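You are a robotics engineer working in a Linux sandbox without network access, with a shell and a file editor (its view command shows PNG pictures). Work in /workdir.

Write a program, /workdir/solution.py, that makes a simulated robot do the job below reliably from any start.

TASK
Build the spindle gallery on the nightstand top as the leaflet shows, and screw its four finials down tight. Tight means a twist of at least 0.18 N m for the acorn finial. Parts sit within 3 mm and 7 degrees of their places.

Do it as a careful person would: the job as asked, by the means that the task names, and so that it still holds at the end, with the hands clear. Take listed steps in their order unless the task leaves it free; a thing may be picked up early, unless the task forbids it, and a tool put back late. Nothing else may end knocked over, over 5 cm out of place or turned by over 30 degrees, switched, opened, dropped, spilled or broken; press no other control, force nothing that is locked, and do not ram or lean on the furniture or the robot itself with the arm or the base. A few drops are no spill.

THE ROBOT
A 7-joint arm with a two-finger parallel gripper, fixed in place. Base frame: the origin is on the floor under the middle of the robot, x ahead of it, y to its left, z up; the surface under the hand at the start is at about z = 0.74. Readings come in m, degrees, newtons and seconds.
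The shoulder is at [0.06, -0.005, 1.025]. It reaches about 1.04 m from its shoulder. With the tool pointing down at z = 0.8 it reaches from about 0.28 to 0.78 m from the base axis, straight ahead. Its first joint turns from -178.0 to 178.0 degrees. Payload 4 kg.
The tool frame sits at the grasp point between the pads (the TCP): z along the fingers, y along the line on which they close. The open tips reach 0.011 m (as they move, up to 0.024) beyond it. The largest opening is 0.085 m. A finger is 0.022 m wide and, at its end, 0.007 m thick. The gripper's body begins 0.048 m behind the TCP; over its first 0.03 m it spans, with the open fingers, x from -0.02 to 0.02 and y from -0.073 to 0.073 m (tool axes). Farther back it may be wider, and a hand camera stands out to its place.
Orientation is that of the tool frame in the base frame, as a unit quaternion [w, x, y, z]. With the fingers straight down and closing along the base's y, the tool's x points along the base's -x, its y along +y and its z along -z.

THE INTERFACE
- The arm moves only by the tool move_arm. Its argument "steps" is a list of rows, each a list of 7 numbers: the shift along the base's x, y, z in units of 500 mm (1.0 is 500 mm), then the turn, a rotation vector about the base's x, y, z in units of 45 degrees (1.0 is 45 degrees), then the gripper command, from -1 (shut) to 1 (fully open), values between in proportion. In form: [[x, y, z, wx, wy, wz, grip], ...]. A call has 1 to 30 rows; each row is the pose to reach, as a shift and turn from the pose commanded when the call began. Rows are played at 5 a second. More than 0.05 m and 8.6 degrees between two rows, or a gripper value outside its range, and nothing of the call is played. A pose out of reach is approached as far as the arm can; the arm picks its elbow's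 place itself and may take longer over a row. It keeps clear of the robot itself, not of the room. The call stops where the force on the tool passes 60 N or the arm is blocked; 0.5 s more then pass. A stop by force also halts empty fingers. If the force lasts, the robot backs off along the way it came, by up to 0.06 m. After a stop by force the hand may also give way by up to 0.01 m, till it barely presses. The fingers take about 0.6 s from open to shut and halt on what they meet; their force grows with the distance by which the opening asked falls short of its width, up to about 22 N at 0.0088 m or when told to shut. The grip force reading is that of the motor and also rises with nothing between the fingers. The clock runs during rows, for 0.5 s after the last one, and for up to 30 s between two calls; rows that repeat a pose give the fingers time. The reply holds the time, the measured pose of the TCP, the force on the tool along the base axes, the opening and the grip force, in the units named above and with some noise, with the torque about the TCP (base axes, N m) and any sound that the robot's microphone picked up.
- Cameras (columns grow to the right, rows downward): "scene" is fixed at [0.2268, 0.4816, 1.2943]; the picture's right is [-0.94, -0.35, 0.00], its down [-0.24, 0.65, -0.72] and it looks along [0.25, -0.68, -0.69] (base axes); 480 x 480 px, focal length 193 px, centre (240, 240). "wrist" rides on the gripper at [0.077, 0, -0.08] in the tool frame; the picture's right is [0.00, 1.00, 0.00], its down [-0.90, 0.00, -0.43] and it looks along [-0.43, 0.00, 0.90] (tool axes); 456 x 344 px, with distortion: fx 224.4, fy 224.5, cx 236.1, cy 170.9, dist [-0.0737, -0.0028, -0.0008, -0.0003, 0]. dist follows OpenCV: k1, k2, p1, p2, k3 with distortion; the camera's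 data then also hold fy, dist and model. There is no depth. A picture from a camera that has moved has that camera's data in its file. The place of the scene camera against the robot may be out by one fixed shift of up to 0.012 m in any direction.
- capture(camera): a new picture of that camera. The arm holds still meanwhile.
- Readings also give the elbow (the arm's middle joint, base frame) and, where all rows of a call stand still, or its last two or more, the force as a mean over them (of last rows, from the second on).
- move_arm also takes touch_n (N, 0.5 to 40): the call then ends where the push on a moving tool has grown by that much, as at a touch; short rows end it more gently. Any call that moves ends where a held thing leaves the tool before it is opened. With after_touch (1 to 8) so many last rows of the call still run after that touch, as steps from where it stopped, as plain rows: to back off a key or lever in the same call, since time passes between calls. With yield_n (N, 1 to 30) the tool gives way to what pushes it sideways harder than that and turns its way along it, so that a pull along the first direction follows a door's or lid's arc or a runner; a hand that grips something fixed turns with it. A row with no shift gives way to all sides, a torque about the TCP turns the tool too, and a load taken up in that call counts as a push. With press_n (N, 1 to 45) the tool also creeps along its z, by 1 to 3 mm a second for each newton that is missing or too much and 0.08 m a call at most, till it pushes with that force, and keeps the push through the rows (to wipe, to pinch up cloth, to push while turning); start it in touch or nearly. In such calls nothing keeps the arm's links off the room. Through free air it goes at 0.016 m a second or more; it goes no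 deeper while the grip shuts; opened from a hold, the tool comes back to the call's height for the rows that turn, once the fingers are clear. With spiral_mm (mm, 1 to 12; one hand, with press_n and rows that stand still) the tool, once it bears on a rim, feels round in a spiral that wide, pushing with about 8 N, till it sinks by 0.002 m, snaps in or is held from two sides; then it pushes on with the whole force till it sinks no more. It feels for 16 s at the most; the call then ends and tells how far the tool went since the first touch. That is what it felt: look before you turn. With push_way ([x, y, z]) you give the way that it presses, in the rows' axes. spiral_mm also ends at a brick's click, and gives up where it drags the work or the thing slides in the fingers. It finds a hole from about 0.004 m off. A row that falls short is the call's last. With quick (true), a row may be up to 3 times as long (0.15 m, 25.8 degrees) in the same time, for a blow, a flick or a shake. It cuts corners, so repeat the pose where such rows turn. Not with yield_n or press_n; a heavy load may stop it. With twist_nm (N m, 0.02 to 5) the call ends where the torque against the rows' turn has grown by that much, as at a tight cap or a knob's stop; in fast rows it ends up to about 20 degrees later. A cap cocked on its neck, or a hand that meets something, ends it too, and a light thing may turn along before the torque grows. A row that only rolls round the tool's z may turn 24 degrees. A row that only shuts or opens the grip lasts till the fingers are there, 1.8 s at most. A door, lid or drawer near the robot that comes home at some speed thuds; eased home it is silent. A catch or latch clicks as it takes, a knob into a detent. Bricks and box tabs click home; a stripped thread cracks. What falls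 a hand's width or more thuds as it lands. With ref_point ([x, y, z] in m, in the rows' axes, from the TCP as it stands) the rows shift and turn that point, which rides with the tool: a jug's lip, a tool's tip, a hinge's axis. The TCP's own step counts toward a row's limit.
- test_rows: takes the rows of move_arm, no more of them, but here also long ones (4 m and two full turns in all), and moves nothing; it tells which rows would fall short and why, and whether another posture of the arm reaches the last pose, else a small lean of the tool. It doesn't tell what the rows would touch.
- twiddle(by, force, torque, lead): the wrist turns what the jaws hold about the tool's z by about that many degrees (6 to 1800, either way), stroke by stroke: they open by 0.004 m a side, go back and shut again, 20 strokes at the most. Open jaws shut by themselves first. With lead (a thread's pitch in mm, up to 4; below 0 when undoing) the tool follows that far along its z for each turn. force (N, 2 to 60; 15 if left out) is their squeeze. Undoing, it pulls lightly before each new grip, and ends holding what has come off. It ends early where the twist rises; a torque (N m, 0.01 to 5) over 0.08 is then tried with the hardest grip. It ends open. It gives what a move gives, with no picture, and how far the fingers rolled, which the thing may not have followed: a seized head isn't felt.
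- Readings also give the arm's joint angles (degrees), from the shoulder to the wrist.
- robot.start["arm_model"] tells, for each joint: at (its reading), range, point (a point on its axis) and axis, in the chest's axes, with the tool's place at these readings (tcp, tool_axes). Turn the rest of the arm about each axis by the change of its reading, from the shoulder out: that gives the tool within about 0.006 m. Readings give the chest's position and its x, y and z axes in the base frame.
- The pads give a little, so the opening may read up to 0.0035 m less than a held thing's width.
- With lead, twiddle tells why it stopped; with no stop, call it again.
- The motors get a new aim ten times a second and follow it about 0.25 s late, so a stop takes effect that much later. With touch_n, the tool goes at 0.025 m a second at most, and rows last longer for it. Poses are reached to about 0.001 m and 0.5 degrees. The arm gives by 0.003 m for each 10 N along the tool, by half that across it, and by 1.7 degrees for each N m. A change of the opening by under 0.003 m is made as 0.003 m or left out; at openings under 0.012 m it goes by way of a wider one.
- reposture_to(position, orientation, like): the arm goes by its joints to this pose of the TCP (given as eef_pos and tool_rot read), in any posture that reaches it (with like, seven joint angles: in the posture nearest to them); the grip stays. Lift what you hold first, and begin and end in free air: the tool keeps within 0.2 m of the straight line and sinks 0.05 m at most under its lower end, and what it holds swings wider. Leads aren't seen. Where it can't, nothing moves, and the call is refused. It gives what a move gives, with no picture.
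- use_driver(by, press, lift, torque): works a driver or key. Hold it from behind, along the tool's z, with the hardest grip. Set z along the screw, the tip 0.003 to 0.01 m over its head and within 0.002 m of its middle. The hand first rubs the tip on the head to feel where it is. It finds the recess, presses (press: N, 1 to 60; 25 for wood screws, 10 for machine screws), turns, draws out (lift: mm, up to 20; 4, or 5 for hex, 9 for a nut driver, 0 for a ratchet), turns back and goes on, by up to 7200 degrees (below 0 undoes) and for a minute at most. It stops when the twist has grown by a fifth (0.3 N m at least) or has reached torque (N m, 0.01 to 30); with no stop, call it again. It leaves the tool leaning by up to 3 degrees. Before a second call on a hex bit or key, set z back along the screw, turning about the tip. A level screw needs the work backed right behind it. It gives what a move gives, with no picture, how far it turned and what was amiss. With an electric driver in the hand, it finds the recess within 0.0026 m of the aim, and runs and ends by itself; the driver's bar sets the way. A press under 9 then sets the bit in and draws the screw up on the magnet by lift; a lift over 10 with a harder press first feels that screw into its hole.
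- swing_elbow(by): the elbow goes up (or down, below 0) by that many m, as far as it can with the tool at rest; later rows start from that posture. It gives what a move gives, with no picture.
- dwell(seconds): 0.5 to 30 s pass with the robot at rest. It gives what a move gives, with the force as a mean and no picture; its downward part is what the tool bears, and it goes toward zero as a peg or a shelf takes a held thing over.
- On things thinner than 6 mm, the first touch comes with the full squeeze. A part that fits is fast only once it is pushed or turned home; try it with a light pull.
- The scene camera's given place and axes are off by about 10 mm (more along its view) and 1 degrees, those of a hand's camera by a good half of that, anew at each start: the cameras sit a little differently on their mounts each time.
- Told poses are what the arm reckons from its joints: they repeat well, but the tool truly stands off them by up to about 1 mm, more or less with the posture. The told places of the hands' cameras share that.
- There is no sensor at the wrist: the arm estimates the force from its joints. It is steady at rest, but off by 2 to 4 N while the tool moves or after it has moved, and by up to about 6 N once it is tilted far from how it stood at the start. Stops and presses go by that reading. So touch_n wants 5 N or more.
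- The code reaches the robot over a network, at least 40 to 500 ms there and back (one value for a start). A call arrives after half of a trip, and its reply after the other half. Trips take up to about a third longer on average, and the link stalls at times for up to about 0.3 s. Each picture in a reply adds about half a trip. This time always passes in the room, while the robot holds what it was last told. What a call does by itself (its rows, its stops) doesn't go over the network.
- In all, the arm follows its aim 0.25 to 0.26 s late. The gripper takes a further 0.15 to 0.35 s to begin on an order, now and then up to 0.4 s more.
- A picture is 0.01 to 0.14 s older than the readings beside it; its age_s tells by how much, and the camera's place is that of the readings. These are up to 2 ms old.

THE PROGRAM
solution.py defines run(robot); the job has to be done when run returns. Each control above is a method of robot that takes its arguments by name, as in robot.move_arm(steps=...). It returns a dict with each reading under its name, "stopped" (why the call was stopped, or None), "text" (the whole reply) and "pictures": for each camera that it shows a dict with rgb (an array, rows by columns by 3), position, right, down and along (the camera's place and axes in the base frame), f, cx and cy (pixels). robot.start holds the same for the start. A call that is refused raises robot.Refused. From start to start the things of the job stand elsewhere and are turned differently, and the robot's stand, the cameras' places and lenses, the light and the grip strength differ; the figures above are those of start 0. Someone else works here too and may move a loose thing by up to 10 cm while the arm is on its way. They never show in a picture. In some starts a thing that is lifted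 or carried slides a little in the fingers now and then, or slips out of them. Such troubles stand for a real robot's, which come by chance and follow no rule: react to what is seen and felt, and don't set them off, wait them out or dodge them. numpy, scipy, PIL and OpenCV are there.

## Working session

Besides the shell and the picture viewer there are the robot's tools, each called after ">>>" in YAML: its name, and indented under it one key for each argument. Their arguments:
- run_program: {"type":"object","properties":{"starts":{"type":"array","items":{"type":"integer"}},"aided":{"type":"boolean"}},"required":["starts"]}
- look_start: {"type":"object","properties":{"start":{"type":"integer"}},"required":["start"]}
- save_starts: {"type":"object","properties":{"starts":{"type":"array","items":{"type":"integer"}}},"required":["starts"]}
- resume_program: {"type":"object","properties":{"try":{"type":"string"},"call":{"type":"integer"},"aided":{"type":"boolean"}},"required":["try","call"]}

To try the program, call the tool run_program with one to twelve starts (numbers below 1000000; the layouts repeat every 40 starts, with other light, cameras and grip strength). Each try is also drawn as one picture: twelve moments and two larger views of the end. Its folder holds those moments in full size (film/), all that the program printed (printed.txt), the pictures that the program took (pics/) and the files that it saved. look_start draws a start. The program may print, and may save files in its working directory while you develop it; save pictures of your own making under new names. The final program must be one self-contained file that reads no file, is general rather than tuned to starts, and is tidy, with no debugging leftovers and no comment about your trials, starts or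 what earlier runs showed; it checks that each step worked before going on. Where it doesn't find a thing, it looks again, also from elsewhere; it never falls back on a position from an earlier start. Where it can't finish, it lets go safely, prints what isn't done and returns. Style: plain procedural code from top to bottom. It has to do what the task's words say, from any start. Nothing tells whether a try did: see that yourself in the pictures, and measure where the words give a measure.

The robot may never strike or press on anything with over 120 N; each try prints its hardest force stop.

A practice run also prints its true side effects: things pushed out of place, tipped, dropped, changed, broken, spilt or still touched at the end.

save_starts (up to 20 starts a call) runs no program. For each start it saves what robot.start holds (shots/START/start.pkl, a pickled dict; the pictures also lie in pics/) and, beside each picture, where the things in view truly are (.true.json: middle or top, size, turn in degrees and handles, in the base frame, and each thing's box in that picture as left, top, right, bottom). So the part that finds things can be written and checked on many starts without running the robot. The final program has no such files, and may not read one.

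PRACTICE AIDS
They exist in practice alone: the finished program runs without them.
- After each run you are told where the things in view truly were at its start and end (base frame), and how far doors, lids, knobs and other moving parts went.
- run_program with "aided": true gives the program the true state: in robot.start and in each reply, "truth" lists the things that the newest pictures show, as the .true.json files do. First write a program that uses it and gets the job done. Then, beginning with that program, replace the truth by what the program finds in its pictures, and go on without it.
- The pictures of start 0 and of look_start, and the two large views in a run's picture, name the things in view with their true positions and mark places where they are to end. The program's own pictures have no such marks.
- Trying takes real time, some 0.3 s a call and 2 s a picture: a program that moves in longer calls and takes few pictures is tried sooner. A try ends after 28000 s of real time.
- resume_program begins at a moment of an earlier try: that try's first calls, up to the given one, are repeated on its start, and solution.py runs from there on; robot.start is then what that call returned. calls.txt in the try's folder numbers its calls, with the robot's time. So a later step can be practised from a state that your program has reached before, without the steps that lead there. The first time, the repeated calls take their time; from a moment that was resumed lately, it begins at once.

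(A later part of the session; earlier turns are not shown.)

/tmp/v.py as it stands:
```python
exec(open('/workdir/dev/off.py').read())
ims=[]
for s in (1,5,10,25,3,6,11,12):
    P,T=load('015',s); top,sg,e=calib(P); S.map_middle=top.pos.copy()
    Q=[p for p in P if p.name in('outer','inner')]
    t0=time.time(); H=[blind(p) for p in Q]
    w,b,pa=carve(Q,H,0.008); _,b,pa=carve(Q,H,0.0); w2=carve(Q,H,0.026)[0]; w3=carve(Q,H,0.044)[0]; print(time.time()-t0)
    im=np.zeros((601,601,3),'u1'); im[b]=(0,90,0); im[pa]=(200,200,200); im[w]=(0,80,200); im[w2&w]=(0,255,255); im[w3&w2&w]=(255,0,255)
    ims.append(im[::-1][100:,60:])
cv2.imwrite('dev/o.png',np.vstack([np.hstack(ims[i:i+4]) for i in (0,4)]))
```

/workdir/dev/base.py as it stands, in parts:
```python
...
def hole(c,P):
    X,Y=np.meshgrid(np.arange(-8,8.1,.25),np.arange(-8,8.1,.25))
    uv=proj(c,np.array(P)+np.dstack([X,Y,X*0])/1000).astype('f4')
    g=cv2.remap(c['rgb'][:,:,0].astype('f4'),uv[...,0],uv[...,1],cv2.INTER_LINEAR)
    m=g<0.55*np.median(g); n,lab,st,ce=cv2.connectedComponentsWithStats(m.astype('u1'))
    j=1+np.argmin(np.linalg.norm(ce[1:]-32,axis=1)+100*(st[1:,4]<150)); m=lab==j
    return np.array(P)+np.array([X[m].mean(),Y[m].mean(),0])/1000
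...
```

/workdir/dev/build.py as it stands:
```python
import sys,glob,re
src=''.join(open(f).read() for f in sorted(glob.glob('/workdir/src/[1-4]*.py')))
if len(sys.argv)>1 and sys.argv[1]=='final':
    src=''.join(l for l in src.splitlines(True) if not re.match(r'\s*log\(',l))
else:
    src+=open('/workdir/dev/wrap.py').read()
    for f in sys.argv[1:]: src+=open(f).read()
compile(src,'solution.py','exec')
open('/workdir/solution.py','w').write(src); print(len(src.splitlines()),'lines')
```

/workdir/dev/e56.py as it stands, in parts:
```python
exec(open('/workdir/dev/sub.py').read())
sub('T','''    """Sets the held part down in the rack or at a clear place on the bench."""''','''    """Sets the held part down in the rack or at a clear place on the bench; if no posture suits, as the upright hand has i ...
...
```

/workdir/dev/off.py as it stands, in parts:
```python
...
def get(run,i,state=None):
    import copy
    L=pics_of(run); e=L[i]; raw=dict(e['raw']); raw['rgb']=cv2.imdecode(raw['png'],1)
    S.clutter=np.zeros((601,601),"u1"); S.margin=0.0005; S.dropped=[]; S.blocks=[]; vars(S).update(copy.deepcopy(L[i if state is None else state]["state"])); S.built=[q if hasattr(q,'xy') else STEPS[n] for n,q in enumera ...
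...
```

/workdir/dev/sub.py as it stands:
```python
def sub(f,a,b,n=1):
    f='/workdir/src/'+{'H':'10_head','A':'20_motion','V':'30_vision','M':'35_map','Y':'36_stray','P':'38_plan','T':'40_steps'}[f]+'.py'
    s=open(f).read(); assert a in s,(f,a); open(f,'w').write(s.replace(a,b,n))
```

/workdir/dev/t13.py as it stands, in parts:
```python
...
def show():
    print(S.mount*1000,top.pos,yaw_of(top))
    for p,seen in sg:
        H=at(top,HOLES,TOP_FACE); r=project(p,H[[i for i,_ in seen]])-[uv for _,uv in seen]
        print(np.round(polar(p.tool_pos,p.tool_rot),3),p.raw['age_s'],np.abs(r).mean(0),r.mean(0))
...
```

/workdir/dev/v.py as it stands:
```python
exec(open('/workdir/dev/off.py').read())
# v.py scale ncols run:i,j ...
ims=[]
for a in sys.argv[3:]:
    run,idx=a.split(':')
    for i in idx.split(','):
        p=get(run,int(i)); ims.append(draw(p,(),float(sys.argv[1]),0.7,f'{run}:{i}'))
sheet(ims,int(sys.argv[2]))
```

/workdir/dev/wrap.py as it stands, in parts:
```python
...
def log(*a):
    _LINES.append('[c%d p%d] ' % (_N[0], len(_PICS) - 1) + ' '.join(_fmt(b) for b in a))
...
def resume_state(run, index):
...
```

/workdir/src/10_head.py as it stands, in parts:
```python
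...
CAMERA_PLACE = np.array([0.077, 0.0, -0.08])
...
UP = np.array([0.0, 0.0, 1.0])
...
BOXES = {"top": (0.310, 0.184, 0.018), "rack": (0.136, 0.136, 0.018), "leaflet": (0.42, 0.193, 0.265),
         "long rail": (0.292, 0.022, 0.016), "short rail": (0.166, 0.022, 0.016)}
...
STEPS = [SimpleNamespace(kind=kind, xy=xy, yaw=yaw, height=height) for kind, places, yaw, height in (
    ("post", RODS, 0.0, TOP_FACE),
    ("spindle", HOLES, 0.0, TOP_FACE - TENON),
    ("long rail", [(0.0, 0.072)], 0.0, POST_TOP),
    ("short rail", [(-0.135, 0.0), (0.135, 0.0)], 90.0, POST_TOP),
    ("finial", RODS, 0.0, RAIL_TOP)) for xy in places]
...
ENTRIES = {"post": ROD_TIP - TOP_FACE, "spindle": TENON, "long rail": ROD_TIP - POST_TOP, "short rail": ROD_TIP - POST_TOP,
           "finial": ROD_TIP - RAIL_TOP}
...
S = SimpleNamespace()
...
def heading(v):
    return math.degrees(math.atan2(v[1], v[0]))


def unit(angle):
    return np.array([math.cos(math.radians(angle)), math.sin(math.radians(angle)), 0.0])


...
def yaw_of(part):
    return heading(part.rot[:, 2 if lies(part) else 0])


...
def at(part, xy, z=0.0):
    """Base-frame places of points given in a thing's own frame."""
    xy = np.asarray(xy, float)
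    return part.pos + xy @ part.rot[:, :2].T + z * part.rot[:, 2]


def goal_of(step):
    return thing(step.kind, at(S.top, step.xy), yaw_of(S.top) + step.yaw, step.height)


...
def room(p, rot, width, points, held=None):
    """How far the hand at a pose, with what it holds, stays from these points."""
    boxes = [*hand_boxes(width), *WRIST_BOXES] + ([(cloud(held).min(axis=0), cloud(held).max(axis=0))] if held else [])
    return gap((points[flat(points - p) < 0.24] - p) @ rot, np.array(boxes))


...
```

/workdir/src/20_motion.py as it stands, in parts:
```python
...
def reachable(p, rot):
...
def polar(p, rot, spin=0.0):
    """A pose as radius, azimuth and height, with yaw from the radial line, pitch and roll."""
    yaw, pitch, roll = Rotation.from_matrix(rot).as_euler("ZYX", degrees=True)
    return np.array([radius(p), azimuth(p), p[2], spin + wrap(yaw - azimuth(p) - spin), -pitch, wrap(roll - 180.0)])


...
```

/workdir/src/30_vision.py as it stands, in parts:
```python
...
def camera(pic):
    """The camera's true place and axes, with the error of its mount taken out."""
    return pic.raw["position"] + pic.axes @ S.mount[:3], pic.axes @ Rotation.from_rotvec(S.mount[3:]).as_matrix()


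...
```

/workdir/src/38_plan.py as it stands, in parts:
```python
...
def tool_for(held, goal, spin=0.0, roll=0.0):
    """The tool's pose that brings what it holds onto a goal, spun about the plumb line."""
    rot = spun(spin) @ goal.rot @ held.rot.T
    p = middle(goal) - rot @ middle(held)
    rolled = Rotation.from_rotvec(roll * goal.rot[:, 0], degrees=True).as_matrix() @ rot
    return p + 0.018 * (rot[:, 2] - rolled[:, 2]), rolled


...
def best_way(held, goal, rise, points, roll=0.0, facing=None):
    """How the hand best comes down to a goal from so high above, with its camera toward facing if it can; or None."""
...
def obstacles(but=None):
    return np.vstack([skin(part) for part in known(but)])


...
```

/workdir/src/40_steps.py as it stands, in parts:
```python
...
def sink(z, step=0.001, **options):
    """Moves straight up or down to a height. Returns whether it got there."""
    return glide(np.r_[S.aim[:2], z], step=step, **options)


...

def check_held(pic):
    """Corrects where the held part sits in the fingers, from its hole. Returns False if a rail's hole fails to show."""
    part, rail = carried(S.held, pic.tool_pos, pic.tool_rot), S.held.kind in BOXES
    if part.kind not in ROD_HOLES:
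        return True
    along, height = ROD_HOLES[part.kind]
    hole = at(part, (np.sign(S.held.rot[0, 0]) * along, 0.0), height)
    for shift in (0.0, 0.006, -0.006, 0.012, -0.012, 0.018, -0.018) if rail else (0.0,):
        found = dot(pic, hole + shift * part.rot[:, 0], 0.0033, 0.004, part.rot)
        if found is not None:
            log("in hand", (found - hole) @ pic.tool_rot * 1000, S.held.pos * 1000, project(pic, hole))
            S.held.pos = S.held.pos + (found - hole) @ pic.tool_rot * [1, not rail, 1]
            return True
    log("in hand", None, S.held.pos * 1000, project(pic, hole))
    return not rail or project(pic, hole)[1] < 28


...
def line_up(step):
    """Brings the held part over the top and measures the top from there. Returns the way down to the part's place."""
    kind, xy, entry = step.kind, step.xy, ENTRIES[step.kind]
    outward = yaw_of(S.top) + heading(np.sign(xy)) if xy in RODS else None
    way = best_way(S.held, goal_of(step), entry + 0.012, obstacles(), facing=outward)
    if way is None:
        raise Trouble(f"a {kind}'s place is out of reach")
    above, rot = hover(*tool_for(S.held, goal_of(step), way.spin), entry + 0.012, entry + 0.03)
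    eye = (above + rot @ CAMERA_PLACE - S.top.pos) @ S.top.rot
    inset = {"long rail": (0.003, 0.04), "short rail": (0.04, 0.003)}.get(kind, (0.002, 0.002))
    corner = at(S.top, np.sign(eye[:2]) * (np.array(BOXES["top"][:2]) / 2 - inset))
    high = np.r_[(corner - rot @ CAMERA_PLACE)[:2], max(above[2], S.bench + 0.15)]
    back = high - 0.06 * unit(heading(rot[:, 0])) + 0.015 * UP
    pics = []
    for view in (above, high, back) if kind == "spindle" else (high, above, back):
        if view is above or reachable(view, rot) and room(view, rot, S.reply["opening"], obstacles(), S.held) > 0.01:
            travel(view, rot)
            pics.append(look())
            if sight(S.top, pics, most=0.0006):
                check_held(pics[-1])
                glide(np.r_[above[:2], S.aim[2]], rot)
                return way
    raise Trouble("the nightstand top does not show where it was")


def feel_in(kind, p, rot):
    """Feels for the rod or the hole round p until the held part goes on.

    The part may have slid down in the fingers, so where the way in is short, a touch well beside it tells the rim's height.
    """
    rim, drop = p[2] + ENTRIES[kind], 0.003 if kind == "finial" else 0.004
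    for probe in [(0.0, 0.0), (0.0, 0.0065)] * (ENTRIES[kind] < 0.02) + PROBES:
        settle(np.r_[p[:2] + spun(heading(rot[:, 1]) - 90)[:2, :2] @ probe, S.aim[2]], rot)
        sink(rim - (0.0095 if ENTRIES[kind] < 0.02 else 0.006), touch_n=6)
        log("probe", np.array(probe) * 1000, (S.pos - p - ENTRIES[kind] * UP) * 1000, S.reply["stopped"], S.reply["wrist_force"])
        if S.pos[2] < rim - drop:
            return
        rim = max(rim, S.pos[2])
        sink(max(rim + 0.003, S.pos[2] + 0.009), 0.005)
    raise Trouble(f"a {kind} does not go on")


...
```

View /workdir/dev/o.png

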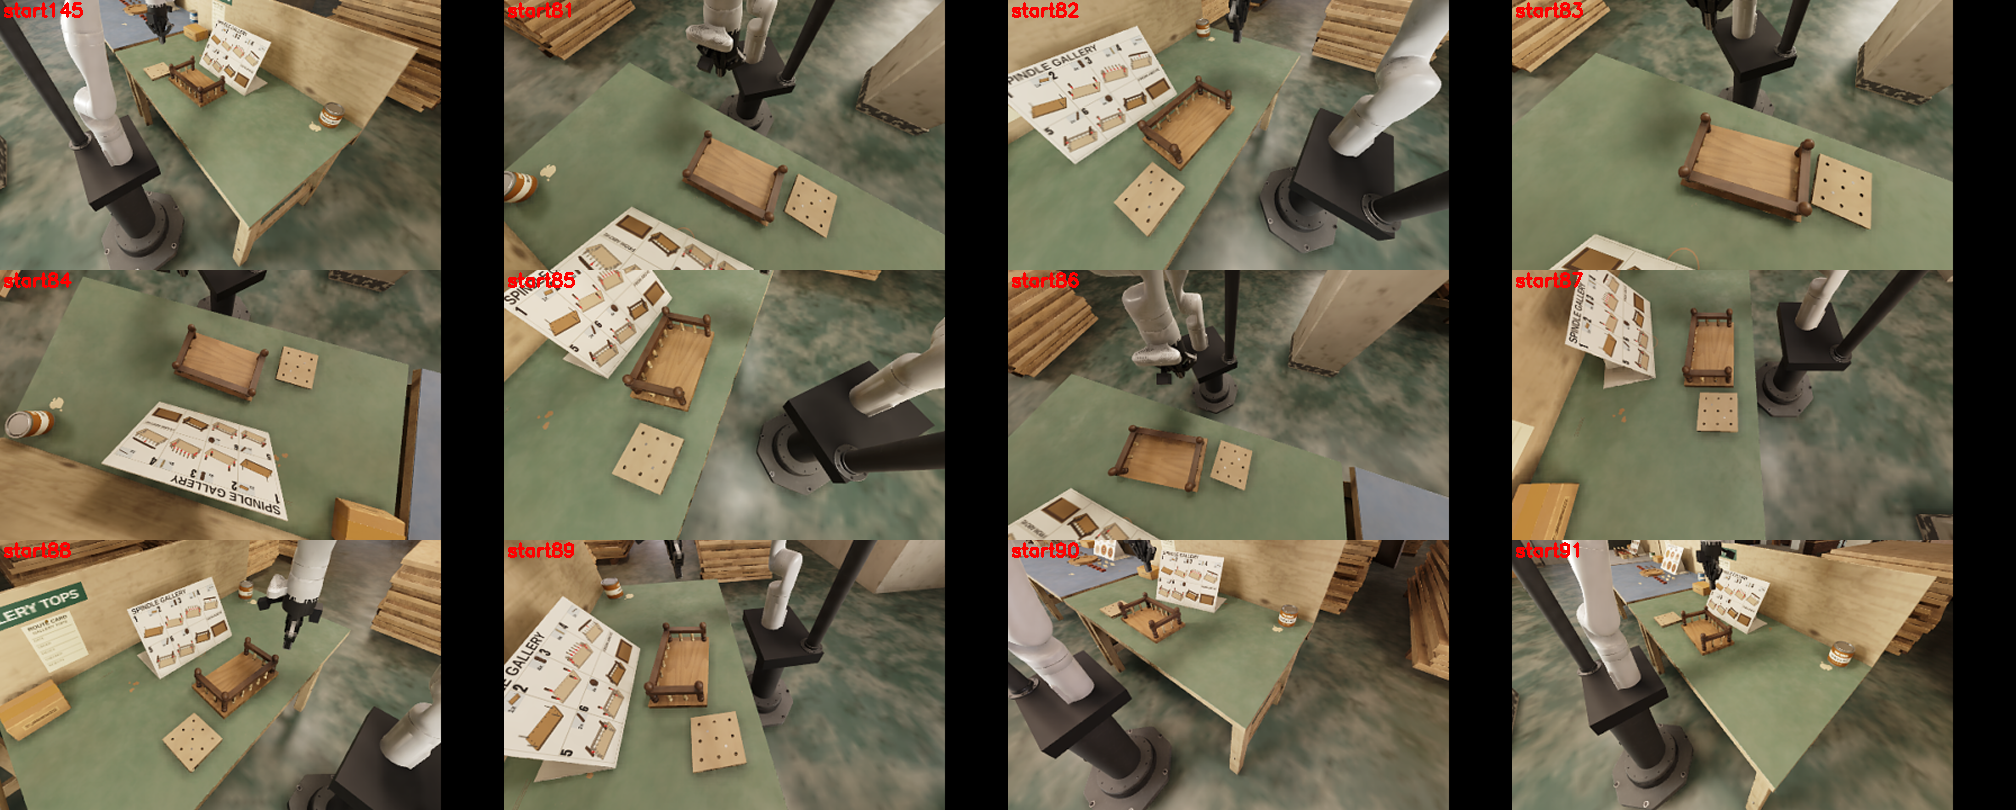

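```bash
cd /workdir; awk '/STEP post \(0.135 0.072\) 0/,/STEP post \(-0.135 -0.072\)/' runs/067_start88/log.txt | cut -c1-200; echo; awk '/c357 p56/,/c460/' runs/067_start90/log.txt | cut -c1-200 | head -40;  python3 dev/v.py 1 4 067_start85:28,29,30,41 067_start88:21,22,23,34 067_start90:57,68,72,83
```

```text
[c65 p20] STEP post (0.135 0.072) 0 157.4
[c67 p21] sight post 0.957 0.372 [0.04 0.71] 0
[c74 p21] gripped post 0.0402 210 0 0.0356 0.0208 [ 0.17 -0.05  0.01] [  0.49 -15.25   0.79  -2.75  -0.     0.  ] 170.5
[c75 p22] in hand [-0.97  0.32 -0.  ] [-0.18 -0.   45.01] [244.11 248.26]
[c80 p23] sight top 0.995 0 [-1.11 -0.29] 0.0056
[c80 p23] in hand [-3.58  0.26  0.  ] [-1.15  0.32 45.01] [244.76 249.79]
[c84 p23] probe [0. 0.] [ 0.05  0.56 -3.59] None (0 0.1 3.3)
[c87 p23] probe [1.2 0. ] [ 0.75 -1.14 -3.59] stopped in row 12: TOUCH (1.2 -0.3 0.6)
[c92 p23] probe [0.6  1.04] [ 0.85  0.06 -3.59] stopped in row 12: TOUCH (-1.1 -0.4 1.5)
[c95 p23] probe [-0.6   1.04] [ 0.55  1.16 -3.59] stopped in row 12: TOUCH (0.7 -0.7 -0.9)
[c100 p23] probe [-1.2  0. ] [-0.55  1.16 -3.39] stopped in row 12: TOUCH (0.1 0.2 0.1)
[c103 p23] probe [-0.6  -1.04] [-0.75 -0.44 -3.59] stopped in row 12: TOUCH (0.3 -1.1 0)
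[c109 p23] probe [ 0.6  -1.04] [-0.65 -0.94 -3.29] stopped in row 12: TOUCH (0.2 -0.4 0.9)
[c112 p23] probe [2.3 0. ] [ 1.75 -1.64 -3.59] None (-0.3 -0.5 4)
[c115 p23] probe [1.86 1.35] [ 2.35 -1.34 -3.59] stopped in row 12: TOUCH (1.3 -0.3 -0.3)
[c119 p23] probe [0.71 2.19] [ 1.55  0.46 -3.59] None (2 -1.1 2.9)
[c122 p23] probe [-0.71  2.19] [ 1.05  2.16 -3.69] stopped in row 11: TOUCH (-0.4 -0.3 -1.2)
[c125 p23] probe [-1.86  1.35] [ 0.35  2.16 -3.49] stopped in row 12: TOUCH (-0.1 -1.3 -1)
[c128 p23] probe [-2.3  0. ] [-1.45  1.36 -3.49] stopped in row 12: TOUCH (0.1 0.9 1.4)
[c131 p23] probe [-1.86 -1.35] [-2.85  1.16 -3.79] stopped in row 12: TOUCH (-1.1 -0.8 -0.3)
[c135 p23] probe [-0.71 -2.19] [-2.55 -0.64 -3.49] stopped in row 12: TOUCH (0.1 -0.6 0.4)
[c141 p23] probe [ 0.71 -2.19] [-0.75 -2.14 -3.69] stopped in row 12: TOUCH (0 0.1 0.1)
[c147 p23] probe [ 1.86 -1.35] [-0.25 -2.74 -3.39] stopped in row 12: TOUCH (0.4 0.2 -0.2)
[c148 p23] TROUBLE in put_in a post does not go on
[c148 p23] TROUBLE a post does not go on 
[c148 p23] STEP post (0.135 0.072) 1 296.1
[c168 p33] leaflet 0.827
[c168 p33] survey {'post': 0, 'spindle': 0, 'long rail': 0, 'short rail': 0, 'finial': 0}
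[c170 p34] sight top 1 0 [-1.19 -0.49] -0.311
[c170 p34] in hand [-3.23  0.06 -0.  ] [-4.73  0.58 45.01] [245.17 255.27]
[c177 p34] probe [0. 0.] [ 0.3   0.23 -5.01] None (1.7 -1.9 0.5)
[c180 p34] seated [ 0.1   0.83 69.79] stopped in row 8: TOUCH (1.1 0.9 -0.3)
[c186 p34] height -8.12 None (-0.7 -1.2 0.4)
[c187 p34] TROUBLE a post is not in its place 
[c187 p34] STEP post (0.135 0.072) 2 371.1
[c207 p44] leaflet 0.831
[c207 p44] found post [474.17 271.92 750.81] 0.641 lying stray
[c207 p44] survey {'post': 0, 'spindle': 0, 'long rail': 0, 'short rail': 0, 'finial': 0}
[c214 p47] inspect post [473.37 271.12 750.81] 113.2 0.787 lying 3
[c221 p47] ground [-0.17 -0.09 -0.6 ] stopped in row 10: TOUCH (0 -0.7 -0.8)
[c225 p47] gripped post 0.00561 0 0 0.0356 0.022 [-0.97  0.21 -0.39] [  0.5   35.1    0.77  78.14 -40.     0.  ] 448.6
[c225 p47] draw out [-0.  0.  0.]
[c232 p47] put down post None [ 0.01 -0.13  0.4 ] [  0.5  -14.66   0.78  67.91  50.     0.  ] 0.0106 stopped in row 11: TOUCH
[c236 p48] sight post 0.958 0.35 [-0.99 -1.36] 0
[c243 p48] gripped post 0.0531 290 0 0.0356 0.022 [-0.2  -0.09  0.33] [  0.5  -13.14   0.79  -3.62  -0.     0.  ] 486.8
[c244 p49] in hand [-0.52  0.45  0.  ] [ 0.16 -0.   45.33] [244.1  247.22]
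[c249 p50] sight top 1 0 [-0.67 -0.63] -0.23
[c249 p50] in hand [-0.09 -0.01  0.  ] [-0.36  0.45 45.33] [245.04 248.04]
[c253 p50] probe [0. 0.] [ 0.1  -0.1  -5.42] None (2.3 -1.8 -1.4)
[c256 p50] seated [ 0.2  -0.3  -0.32] stopped in row 13: TOUCH (0 0.1 0.1)
[c261 p50] height 0.098 stopped in row 12: TOUCH (0.3 0.6 0.5)
[c262 p50] STEP post (-0.135 -0.072) 0 533.5

[c357 p56] STEP long rail (0 0.072) 0 709.1
[c359 p57] sight long rail 0.873 0.241 [-0.5  -0.69] -0.154
[c363 p57] blocked [-0.51  0.19  4.71] stopped in row 9: TOUCH (-1.1 -0.1 -0.7) {'worth': np.float64(0.003950376705792244), 'free': np.float64(0.004233505256000195), 'spin': 0, 'roll': 0, 'width': np.
[c364 p57] TROUBLE something is in the way at a long rail 
[c364 p57] STEP long rail (0 0.072) 1 721.3
[c384 p67] leaflet 0.8
[c384 p67] survey {'post': 0, 'spindle': 0, 'long rail': 0, 'short rail': 0, 'finial': 0}
[c386 p68] sight long rail 0.907 0.242 [-0.79 -1.62] -0.257
[c390 p68] gripped long rail 0.00423 0 0 0.036 0.022 [-0.    0.35  0.28] [ 0.37 34.75  0.77 55.19 -0.    0.  ] 762.9
[c391 p69] in hand [-0.73  0.5   0.  ] [-60.35  -0.    26.78] [241.78  61.3 ]
[c395 p70] sight top 1 0.212 [ 0.31 -0.43] -0.0778
[c395 p70] in hand None [-61.08  -0.    26.78] [241.76  63.39]
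[c402 p70] probe [0. 0.] [ 0.66  0.22 -5.22] None (-0.1 2 1.8)
[c405 p70] seated [ 0.66  0.12 -0.12] None (-4.4 -3.3 13.2)
[c410 p70] height 0.681 stopped in row 14: TOUCH (-1.2 0.8 1.6)
[c414 p70] height 0.781 stopped in row 15: TOUCH (0.1 1 1.9)
[c415 p70] STEP short rail (-0.135 0) 0 813.6
[c417 p71] sight short rail 0.934 0.247 [-0.38 -0.03] 0.111
[c417 p71] notch [  0.48 -18.57   0.85 -71.18 -12.     0.  ] [0.34 0.03] 0
[c419 p72] sight short rail 0.994 0.202 [-0.44 -0.29] -0.0729
[c421 p72] blocked [-0.3  -0.45 12.68] stopped in row 8: TOUCH (-1 0 2.4) {'worth': np.float64(0.007987490072750559), 'free': np.float64(0.019523156259376742), 'spin': 0, 'roll': 0, 'width': np.float6
[c422 p72] TROUBLE something is in the way at a short rail 
[c422 p72] STEP short rail (-0.135 0) 1 829.3
[c443 p82] leaflet 0.826
[c443 p82] found short rail [433.5  -72.21 748.05] 0.711  
[c443 p82] survey {'post': 0, 'spindle': 0, 'long rail': 0, 'short rail': 0, 'finial': 0}
[c445 p83] sight short rail 0.893 0.256 [-0.13 -0.38] 0.203
[c445 p83] notch [  0.37  -1.59   0.85  91.2  -12.     0.  ] [ 0.32 -0.  ] 0
[c447 p84] sight short rail 1 0.197 [-0.3   0.09] -0.376
[c452 p84] gripped short rail 0.0146 0 0 0.036 0.022 [ 0.29 -0.32  0.4 ] [  0.38 -11.01   0.77  10.45  -0.     0.  ] 883.0
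[c453 p85] in hand [-0.08  0.35 -0.  ] [-0.29 -0.   26.9 ] [242.42  70.14]
[c458 p86] sight top 1 0.197 [ 0.14 -0.16] 0.148
[c458 p86] in hand None [-0.37 -0.   26.9 ] [242.42  70.38]
[c462 p86] probe [0. 0.] [ 0.13  0.11 -5.76] None (-1 -0.5 0.1)
[c465 p86] seated [ 0.43  0.01 -0.56] None (-3.9 -1.5 13.5)
[c471 p86] height 0.665 stopped in row 15: TOUCH (-1.8 0.8 1.1)
[c475 p86] height 0.565 stopped in row 15: TOUCH (-2.2 0.2 1.7)
[c476 p86] STEP short rail (0.135 0) 0 937.3
[c479 p87] sight short rail 0.938 0.226 [0.54 0.2 ] 0.692
[c479 p87] notch [   0.6   -15.85    0.85 -152.28  -12.     -0.  ] [0.01 0.3 ] 0
```

View /workdir/dev/o.png

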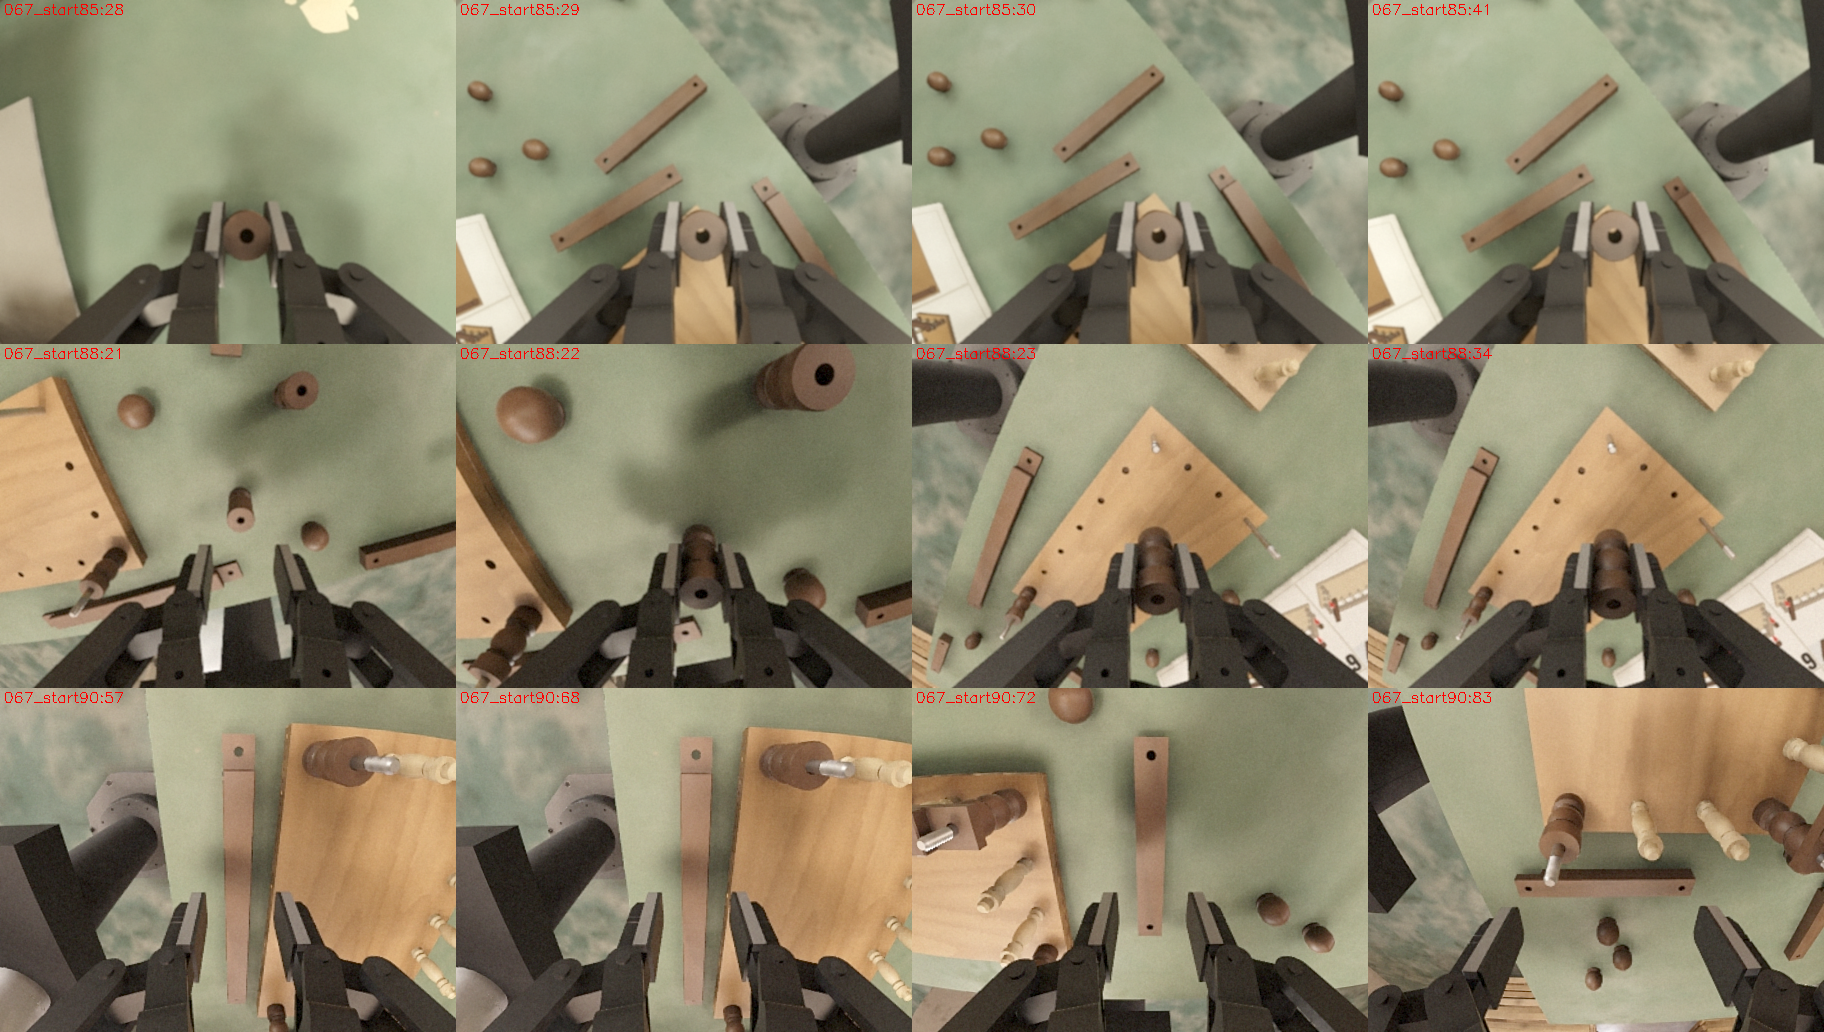

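```bash
cd /workdir; cat > /tmp/a.py <<'E'
import glob,re,numpy as np
num=lambda s:[float(x) for x in re.findall(r'-?\d+\.?\d*(?:e-?\d+)?',s)]
tot={}
for f in sorted(glob.glob('runs/0[4-6]*/log.txt')):
    L=open(f).read().split('\n'); kind=None; seq=[]
    def flush():
        if not seq: return
        hs=[num(l.split('in hand')[1])[:3] for l in seq if 'in hand [' in l]
        ps=[l for l in seq if '] probe' in l]
        if not ps: return
        tot.setdefault(kind,[0,0]); tot[kind][0]+=1
        big=any(np.hypot(h[0],h[2])>1.6 for h in hs[1:])
        if big or len(ps)>(1 if kind not in('spindle','finial') else 2):
            tot[kind][1]+=1
            print(f.split('/')[1],kind,[h for h in hs],len(ps),[num(p.split('probe')[1])[4] for p in ps][:5],[num(l.split('seated')[1])[2] for l in seq if 'seated' in l])
    for l in L:
        m=re.search(r'gripped (post|spindle|long rail|short rail|finial)',l)
        if m: flush(); kind=m.group(1); seq=[]
        elif kind and 'put down' in l: seq=[]
        elif kind: seq.append(l)
    flush()
print(tot)
E
python3 /tmp/a.py | cut -c1-220
```

```text
046_start27 spindle [] 3 [-1.73, 0.07, -6.43] []
047_start42 post [[-0.65, 0.32, -0.0], [-2.07, 0.18, -0.0]] 2 [-1.58, -5.38] [-2.28]
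047_start43 spindle [] 3 [-3.76, 2.74, -3.86] []
047_start43 spindle [] 4 [-2.56, -0.26, -1.56, -6.66] []
047_start43 spindle [] 3 [-2.49, -0.69, -7.29] []
047_start44 spindle [] 3 [5.9, 12.2, 5.8] []
047_start46 spindle [] 3 [-2.47, -0.67, -7.07] []
047_start47 post [[-0.54, 0.37, 0.0], [0.0, 0.01, -0.0]] 2 [0.28, -5.82] [-0.12]
047_start47 finial [] 3 [0.28, 0.28, -4.22] []
047_start50 finial [] 4 [-1.6, 0.3, -1.9, -4.3] []
047_start52 post [[-0.67, 0.32, -0.0], [-0.06, 0.0, -0.0]] 2 [-1.45, -6.85] [-0.45]
047_start53 spindle [] 3 [4.78, 11.18, 4.68] []
048_start102 spindle [] 3 [-1.8, 0.0, -6.7] []
048_start102 short rail [[0.09, 0.27, -0.0]] 2 [-2.5, -6.7] [0.1]
048_start102 finial [] 3 [0.16, -0.04, -4.34] []
048_start108 post [[-0.76, 0.39, -0.0], [0.0, 0.01, 0.0]] 2 [-1.1, -5.4] [-0.1]
048_start112 spindle [] 4 [-2.31, -0.21, -2.21, -6.61] []
048_start112 finial [] 3 [-1.08, 0.42, -4.38] []
048_start113 finial [] 3 [-0.1, -0.1, -4.8] []
048_start113 finial [] 15 [15.94, 17.24, 16.24, 15.74, 17.04] []
048_start95 spindle [] 3 [-2.22, -0.02, -6.52] []
048_start95 short rail [] 2 [-3.41, -4.11] [-0.51]
048_start95 short rail [[0.06, -0.0, -0.0], [-0.09, -0.0, -0.0]] 2 [-3.44, -6.84] [0.76]
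048_start96 long rail [] 2 [0.3, -5.6] [-0.2]
048_start97 short rail [[-0.25, -0.32, -0.07], [-0.07, -0.43, -0.02]] 3 [-3.58, -3.48, -4.58] [-1.38]
049_start56 spindle [] 3 [-2.68, -0.68, -7.08] []
049_start56 finial [] 3 [0.27, 0.37, -4.23] []
049_start57 spindle [] 3 [-1.94, 0.16, -6.34] []
049_start57 short rail [[-0.14, -0.29, -0.04], [-0.04, -0.36, -0.01], [-0.21, 0.02, -0.06]] 20 [-2.51, -2.71, -3.11, -3.51, -2.11] [-0.64]
049_start62 post [[-0.45, 0.49, -0.0], [-0.03, 0.02, -0.0]] 3 [-1.7, 0.4, -5.3] []
049_start62 post [[0.45, 0.58, 0.0], [-0.01, -0.06, 0.0]] 2 [-1.46, -5.76] [0.04]
049_start63 post [[-0.91, 0.34, 0.0], [-1.35, -0.04, 0.0]] 2 [-0.94, -5.34] [-1.54]
049_start63 short rail [[-0.11, 0.52, -0.0]] 2 [-1.82, -6.22] [3.78, 3.38, 3.38, -0.62]
049_start64 short rail [[1.15, 0.13, 0.0], [-2.46, 0.31, -0.0]] 2 [-3.75, -6.85] [1.05]
049_start67 spindle [] 3 [-1.95, -0.45, -6.85] []
050_start104 spindle [] 3 [-2.38, -0.48, -6.98] []
050_start116 spindle [] 4 [-0.48, -0.18, -1.98, -6.68] []
050_start117 post [[-0.8, 0.2, 0.0], [0.06, -0.05, 0.0]] 2 [-0.54, -5.54] [-0.74]
050_start118 spindle [] 3 [-1.82, -0.22, -6.82] []
050_start118 finial [] 3 [-1.17, 0.33, -4.37] []
050_start95 finial [] 3 [-1.45, 0.25, -4.15] []
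050_start97 spindle [] 3 [-2.35, -0.25, -6.85] []
056_start123 spindle [] 3 [-2.1, -0.4, -7.2] []
056_start127 spindle [] 4 [-1.51, 0.39, -1.51, -6.41] []
056_start128 spindle [] 3 [-2.1, -0.4, -6.7] []
056_start129 spindle [] 3 [-1.8, -0.0, -6.6] []
056_start131 post [[-1.09, 0.4, -0.0], [0.06, 0.03, -0.0]] 2 [-0.66, -6.06] [-0.96]
056_start131 spindle [] 3 [-1.6, -0.0, -6.4] []
056_start132 finial [] 4 [-0.2, 0.5, 0.5, -3.7] []
056_start134 spindle [] 3 [-1.61, -0.21, -6.81] []
062_start127 spindle [] 3 [6.11, 12.51, 6.11] []
064_start69 post [[-0.73, 0.17, 0.0], [-0.04, 0.06, 0.0]] 8 [0.48, 0.38, 0.28, 0.18, 0.28] [0.18]
064_start69 post [[-1.03, 0.27, -0.0], [0.05, -0.03, 0.0]] 8 [0.3, 0.5, 0.3, 0.4, 0.5] [-0.1]
064_start69 spindle [] 3 [0.1, 0.0, -6.5] []
064_start69 finial [] 3 [0.35, -0.15, -4.25] []
064_start69 finial [] 10 [0.3, 0.3, 0.3, 0.1, 0.3] []
064_start69 finial [] 10 [0.3, 0.2, 0.4, 0.3, 0.1] []
064_start73 short rail [[0.39, 0.3, -0.0]] 2 [27.18, 20.98] [-0.02]
064_start75 finial [] 3 [-1.2, -0.1, -5.1] []
064_start78 post [[-0.79, 0.12, -0.11], [-2.94, 0.08, -0.41]] 8 [-2.67, -2.57, -2.57, -2.87, -2.67] [-2.97]
064_start80 spindle [] 3 [-1.99, -0.39, -6.79] []
065_start135 spindle [] 3 [-2.92, -0.62, -7.02] []
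065_start135 spindle [] 4 [-2.06, -0.16, -1.96, -6.96] []
065_start137 post [[-1.39, 0.46, 0.0], [0.05, -0.09, 0.0]] 2 [0.0, -6.5] [-0.5]
065_start137 spindle [] 3 [-2.37, -0.37, -7.27] []
065_start138 spindle [] 3 [0.18, -0.32, -6.72] []
065_start138 spindle [] 3 [0.36, 6.76, 0.46] []
065_start138 spindle [] 3 [-1.01, 1.09, -5.41] []
065_start140 spindle [] 3 [-2.21, -0.01, -6.61] []
065_start141 spindle [] 4 [-2.4, -0.3, -2.7, -6.7] []
065_start141 spindle [] 3 [-2.3, -0.3, -6.7] []
065_start144 spindle [] 3 [-2.4, -0.1, -6.5] []
065_start146 post [[-0.47, 0.03, -0.0], [-1.11, -0.13, 0.0]] 2 [-1.8, -5.7] [-1.8]
065_start146 spindle [] 3 [-1.88, 0.12, -6.48] []
066_start141 spindle [] 4 [-1.92, -0.12, -2.12, -6.92] []
067_start145 spindle [] 4 [-2.09, 0.11, -1.89, -6.69] []
067_start82 spindle [] 3 [-2.59, -0.59, -6.89] []
067_start82 spindle [] 3 [-1.66, -0.06, -6.66] []
067_start84 spindle [] 4 [-1.7, -0.2, -2.3, -6.7] []
067_start85 spindle [] 3 [-2.34, -0.14, -6.64] []
067_start87 spindle [] 3 [-1.8, -0.1, -6.5] []
067_start88 post [[-0.97, 0.32, -0.0], [-3.58, 0.26, 0.0], [-3.23, 0.06, -0.0]] 18 [-3.59, -3.59, -3.59, -3.59, -3.39] [69.79]
067_start88 spindle [] 3 [-1.59, 0.01, -6.49] []
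067_start89 spindle [] 4 [-1.98, -0.18, -1.78, -6.58] []
067_start89 spindle [] 3 [-1.59, 0.31, -6.39] []
067_start89 spindle [] 3 [-2.19, -0.69, -7.19] []
067_start90 finial [] 3 [-0.84, 0.46, -4.24] []
067_start91 spindle [] 4 [-1.5, -0.2, -2.3, -6.6] []
{'spindle': [861, 49], 'long rail': [90, 1], 'short rail': [177, 8], 'finial': [328, 15], 'post': [381, 15]}
```

```bash
cd /workdir; cp -r src dev/src_v9; python3 - <<'E'
exec(open('/workdir/dev/sub.py').read())
sub('T','''def check_held(pic):
    """Corrects where the held part sits in the fingers, from its hole. Returns False if a rail's hole fails to show."""
''','''def check_held(pic, lifted=False):
    """Corrects where the held part sits in the fingers, from its hole. Returns False if a rail's hole fails to show.

    One picture gives no depth, so a post that has shifted since it was lifted is taken to have slid along the fingers.
    """
''')
sub('T','''            S.held.pos = S.held.pos + (found - hole) @ pic.tool_rot * [1, not rail, 1]
''','''            change, ray = (found - np.array([hole, camera(pic)[0]])) @ pic.tool_rot
            if lifted and not rail:
                change -= ray * change[0] / ray[0]
            S.held.pos = S.held.pos + change * [1, not rail, 1]
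''')
sub('T','check_held(pics[-1])','check_held(pics[-1], lifted=True)')
sub('T','''    back = high - 0.06 * unit(heading(rot[:, 0])) + 0.015 * UP''','''    back = high - 0.06 * unit(heading(rot[:, 0])) - 0.2 * rot[:, 2] * [1, 1, 0] + 0.015 * UP''')
sub('T','''    rim, drop = p[2] + ENTRIES[kind], 0.003 if kind == "finial" else 0.004
''','''    rim = p[2] + ENTRIES[kind]
    depth, drop = {"post": (0.014, 0.01), "spindle": (0.0095, 0.004), "finial": (0.0095, 0.003)}.get(kind, (0.006, 0.004))
''')
sub('T','sink(rim - (0.0095 if ENTRIES[kind] < 0.02 else 0.006), touch_n=6)','sink(rim - depth, touch_n=6)')
sub('T','The part may have slid down in the fingers, so','The part may have slid in the fingers, so')
E
grep -h "seated" runs/0[4-6]*/log.txt | wc -l; awk '/STEP post/{k=1} /STEP (spindle|long|short|fin)/{k=0} k&&/probe/' runs/0[4-6]*/log.txt | grep TOUCH | sed 's/.*\] \[\(.*\)\] stopped.*/\1/' | awk '{print int($3)}' | sort -n | uniq -c
cat > dev/rr.py <<'E'

resume_state('067_start85', 26)
_build = build
_check = check
def check(step):
    _check(step); raise KeyboardInterrupt
def build():
    try: _build()
    except KeyboardInterrupt: S.built = list(STEPS); S.tight = list(STEPS)
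def after_resume():
    S.held = None; S.taken = None; S.built = STEPS[:3]
E
python3 dev/build.py dev/rr.py
```

```text
740
     14 -3
      3 -2
      6 -1
     20 0
1857 lines
```

>>> resume_program:
  try: "067_start85"
  call: 116

```text
start 85: the program ran to its end; ended at 411 s after 92 calls; force stops 0; side effects: none; picture: runs/068_start85/film.png
truly, at the start (base frame, m): nightstand top middle [0.429, 0.506, 0.787], turned -40.0 degrees; corner post middle [0.467, 0.244, 0.765], turned 173.0 degrees; corner post middle [0.873, 0.336, 0.765], turned 161.0 degrees; corner post middle [0.674, 0.421, 0.765], turned 134.0 degrees; corner post middle [0.616, 0.177, 0.765], turned 109.0 degrees; turned spindle middle [0.123, 0.647, 0.783], turned -45.0 degrees; turned spindle middle [0.155, 0.615, 0.783], turned -45.0 degrees; turned spindle middle [0.187, 0.583, 0.783], turned -45.0 degrees; turned spindle middle [0.155, 0.679, 0.783], turned -45.0 degrees; turned spindle middle [0.187, 0.647, 0.783], turned -45.0 degrees; turned spindle middle [0.219, 0.615, 0.783], turned -45.0 degrees; turned spindle middle [0.187, 0.711, 0.783], turned -45.0 degrees; turned spindle middle [0.219, 0.679, 0.783], turned -45.0 degrees; turned spindle middle [0.251, 0.647, 0.783], turned -45.0 degrees; long rail middle [0.32, 0.403, 0.748], turned 132.0 degrees; short rail middle [0.58, 0.355, 0.748], turned 41.0 degrees
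truly, at the end (base frame, m): nightstand top middle [0.429, 0.506, 0.787], turned -40.0 degrees; corner post middle [0.373, 0.649, 0.783], turned -124.0 degrees; corner post middle [0.486, 0.364, 0.783], turned 20.0 degrees; corner post middle [0.28, 0.539, 0.783], turned -85.0 degrees; corner post middle [0.579, 0.474, 0.783], turned 94.0 degrees; turned spindle middle [0.123, 0.647, 0.783], turned -45.0 degrees; turned spindle middle [0.155, 0.615, 0.783], turned -45.0 degrees; turned spindle middle [0.187, 0.583, 0.783], turned -45.0 degrees; turned spindle middle [0.155, 0.679, 0.783], turned -45.0 degrees; turned spindle middle [0.187, 0.647, 0.783], turned -45.0 degrees; turned spindle middle [0.219, 0.615, 0.783], turned -45.0 degrees; turned spindle middle [0.187, 0.711, 0.783], turned -45.0 degrees; turned spindle middle [0.219, 0.679, 0.783], turned -45.0 degrees; turned spindle middle [0.251, 0.647, 0.783], turned -45.0 degrees; long rail middle [0.32, 0.403, 0.748], turned 132.0 degrees; short rail middle [0.58, 0.355, 0.748], turned 41.0 degrees
Trouble: the nightstand top does not show where it was.
Trouble: the nightstand top does not show where it was.
20 built; 4 troubles; [c92 p29] END 411.0 cpu 8.34
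```

```bash
cd /workdir; cut -c1-170 runs/068_start85/log.txt; cat > /tmp/a.py <<'E'
exec(open('/workdir/dev/off.py').read())
p=get('068_start85',3); step=STEPS[3]; kind,xy,entry=step.kind,step.xy,ENTRIES['post']
way=best_way(S.held,goal_of(step),entry+0.012,obstacles(),facing=yaw_of(S.top)+heading(np.sign(xy)))
def hover(p, rot, low, high): return next((p + up * UP for up in np.arange(high, low, -0.005) if reachable(p + up * UP, rot)), p + low * UP), rot
above, rot = hover(*tool_for(S.held, goal_of(step), way.spin), entry + 0.012, entry + 0.03)
eye = (above + rot @ CAMERA_PLACE - S.top.pos) @ S.top.rot
corner = at(S.top, np.sign(eye[:2]) * (np.array(BOXES["top"][:2]) / 2 - 0.002))
high = np.r_[(corner - rot @ CAMERA_PLACE)[:2], max(above[2], S.bench + 0.15)]
print(polar(above,rot))
for k in (0,0.05,0.1,0.15,0.2):
    back = high - 0.06 * unit(heading(rot[:, 0])) - k * rot[:, 2] * [1, 1, 0] + 0.015 * UP
    print(k,polar(back,rot),reachable(back,rot),room(back,rot,0.021,obstacles(),S.held))
E
python3 /tmp/a.py
```

```text
[c1 p0] STEP post (0.135 -0.072) 0 241.7
[c3 p1] sight post 1 0.334 [ 1.46 -0.19] 0
[c7 p1] gripped post 0.0383 270 0 0.0356 0.0211 [ 0.01  0.16 -0.27] [ 0.87 22.44  0.78 -1.33 35.    0.  ] 254.3
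[c8 p2] in hand [-0.27  0.41 -0.19] [-19.97  -0.    38.41] [245.89 236.11]
[c12 p3] sight top 0 1000.0 [0. 0.] 0
[c14 p4] sight top 1 6.09 [-0.72 -0.55] 0.417
[c14 p4] TROUBLE in put_in the nightstand top does not show where it was
[c14 p4] TROUBLE the nightstand top does not show where it was 
[c14 p4] STEP post (0.135 -0.072) 1 263.7
[c35 p14] leaflet 0.906
[c35 p14] survey {'post': 0, 'spindle': 0, 'long rail': 0, 'short rail': 0, 'finial': 0}
[c38 p15] sight top 0 1000.0 [0. 0.] 0
[c40 p16] sight top 1 5.36 [-0.78 -1.33] 0.384
[c40 p16] TROUBLE in put_in the nightstand top does not show where it was
[c40 p16] TROUBLE the nightstand top does not show where it was 
[c40 p16] STEP post (0.135 -0.072) 2 306.6
[c61 p26] leaflet 0.907
[c61 p26] survey {'post': 0, 'spindle': 0, 'long rail': 0, 'short rail': 0, 'finial': 0}
[c64 p26] put down post None [-0.3   0.12 -0.03] [  0.62  22.47   0.78 -42.47  35.     0.  ] 0.0364 stopped in row 14: TOUCH
[c68 p27] sight post 0.96 0.337 [-0.29  0.33] 0
[c72 p27] gripped post 0.0319 40 0 0.0356 0.0211 [ 0.21 -0.09 -0.11] [ 0.63 22.15  0.79 -2.15 -0.    0.  ] 364.5
[c73 p28] in hand [0.33 0.37 0.  ] [-0.17 -0.   44.89] [245.75 255.46]
[c77 p29] sight top 1 0 [ 0.39 -0.51] -0.0684
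[c77 p29] in hand None [ 0.16  0.37 44.89] [246.6  254.92]
[c81 p29] probe [0. 0.] [  0.04   0.21 -13.8 ] None (-1.1 -0.4 1.9)
[c84 p29] seated [-0.46  0.41 -0.2 ] stopped in row 13: TOUCH (-2 -1.3 1.7)
[c90 p29] height 0.472 stopped in row 12: TOUCH (-1.2 -2 1.5)
[c92 p29] END 411.0 cpu 8.34
[   0.56   40.88    0.91 -121.15   35.      0.  ]
0 [   0.59   44.9     0.92 -125.17   35.      0.  ] False 0.05732842111544599
0.05 [   0.6    47.13    0.92 -127.4    35.      0.  ] False 0.07377791753230427
0.1 [   0.62   49.23    0.92 -129.5    35.      0.  ] False 0.09280585085921741
0.15 [   0.64   51.22    0.92 -131.48   35.      0.  ] False 0.11085145120159302
0.2 [   0.66   53.08    0.92 -133.35   35.      0.  ] False 0.11085134259440049
```

```bash
cd /workdir; python3 - <<'E'
exec(open('/workdir/dev/sub.py').read())
sub('T','''    back = high - 0.06 * unit(heading(rot[:, 0])) - 0.2 * rot[:, 2] * [1, 1, 0] + 0.015 * UP''','''    back = high - 0.06 * unit(heading(rot[:, 0])) + 0.015 * UP''')
E
cat > dev/rr.py <<'E'

resume_state('067_start88', 23)
_build = build
_check = check
def check(step):
    _check(step); raise KeyboardInterrupt
def build():
    try: _build()
    except KeyboardInterrupt: S.built = list(STEPS); S.tight = list(STEPS)
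E
python3 dev/build.py dev/rr.py; sed -n '78,82p' runs/067_start88/calls.txt
```

```text
1855 lines
78 179.3 s move_arm
79 181.1 s move_arm
80 181.3 s capture
81 183.1 s move_arm
82 184.0 s move_arm
```

>>> resume_program:
  try: "067_start88"
  call: 80

```text
start 88: the program ran to its end; ended at 228 s after 20 calls; force stops 0; side effects: none; picture: runs/069_start88/film.png
truly, at the start (base frame, m): nightstand top middle [0.602, 0.136, 0.787], turned 86.0 degrees; corner post middle [0.537, -0.131, 0.765], turned 125.0 degrees; corner post middle [0.532, -0.367, 0.765], turned -38.0 degrees; corner post middle [0.457, -0.141, 0.765], turned -12.0 degrees; corner post middle [0.611, -0.193, 0.765], turned -42.0 degrees; turned spindle middle [0.495, 0.47, 0.783], turned -90.0 degrees; turned spindle middle [0.495, 0.425, 0.783], turned -90.0 degrees; turned spindle middle [0.495, 0.38, 0.783], turned -90.0 degrees; turned spindle middle [0.54, 0.47, 0.783], turned -90.0 degrees; turned spindle middle [0.54, 0.425, 0.783], turned -90.0 degrees; turned spindle middle [0.54, 0.38, 0.783], turned -90.0 degrees; turned spindle middle [0.585, 0.47, 0.783], turned -90.0 degrees; turned spindle middle [0.585, 0.425, 0.783], turned -90.0 degrees; turned spindle middle [0.585, 0.38, 0.783], turned -90.0 degrees; long rail middle [0.45, 0.039, 0.748], turned -87.0 degrees; short rail middle [0.727, -0.187, 0.748], turned 158.0 degrees
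truly, at the end (base frame, m): nightstand top middle [0.602, 0.136, 0.787], turned 86.0 degrees; corner post middle [0.539, 0.276, 0.783], turned -91.0 degrees; corner post middle [0.532, -0.367, 0.765], turned -38.0 degrees; corner post middle [0.521, 0.006, 0.783], turned -147.0 degrees; corner post middle [0.611, -0.193, 0.765], turned -42.0 degrees; turned spindle middle [0.495, 0.47, 0.783], turned -90.0 degrees; turned spindle middle [0.495, 0.425, 0.783], turned -90.0 degrees; turned spindle middle [0.495, 0.38, 0.783], turned -90.0 degrees; turned spindle middle [0.54, 0.47, 0.783], turned -90.0 degrees; turned spindle middle [0.54, 0.425, 0.783], turned -90.0 degrees; turned spindle middle [0.54, 0.38, 0.783], turned -90.0 degrees; turned spindle middle [0.585, 0.47, 0.783], turned -90.0 degrees; turned spindle middle [0.585, 0.425, 0.783], turned -90.0 degrees; turned spindle middle [0.585, 0.38, 0.783], turned -90.0 degrees; long rail middle [0.45, 0.039, 0.748], turned -87.0 degrees; short rail middle [0.727, -0.187, 0.748], turned 158.0 degrees
20 built; 0 troubles; [c20 p1] END 227.9 cpu 0.334
```

```bash
cd /workdir; cut -c1-170 runs/069_start88/log.txt
```

```text
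[c1 p0] STEP post (0.135 0.072) 0 181.3
[c3 p1] sight top 0.995 0 [-1.09 -0.23] 0.0193
[c3 p1] in hand [-3.59  0.2   0.  ] [-1.15  0.32 45.01] [244.76 249.79]
[c10 p1] probe [0. 0.] [  0.47  -0.42 -14.39] None (-0.8 0 0.2)
[c13 p1] seated [ 0.37 -0.12 -0.49] stopped in row 15: TOUCH (-0.3 -1 0.4)
[c18 p1] height -0.11 stopped in row 13: TOUCH (0.1 -0.7 1.7)
[c20 p1] END 227.9 cpu 0.334
```

```bash
cd /workdir; grep -h SOUND runs/0[4-6]*/log.txt | sed 's/.*SOUND//' | sort | uniq -c; python3 dev/build.py
```

```text
    153  (heard: thud)
      1  (heard: thud, thud)
      2  (heard: thud, thud, thud)
1846 lines
```

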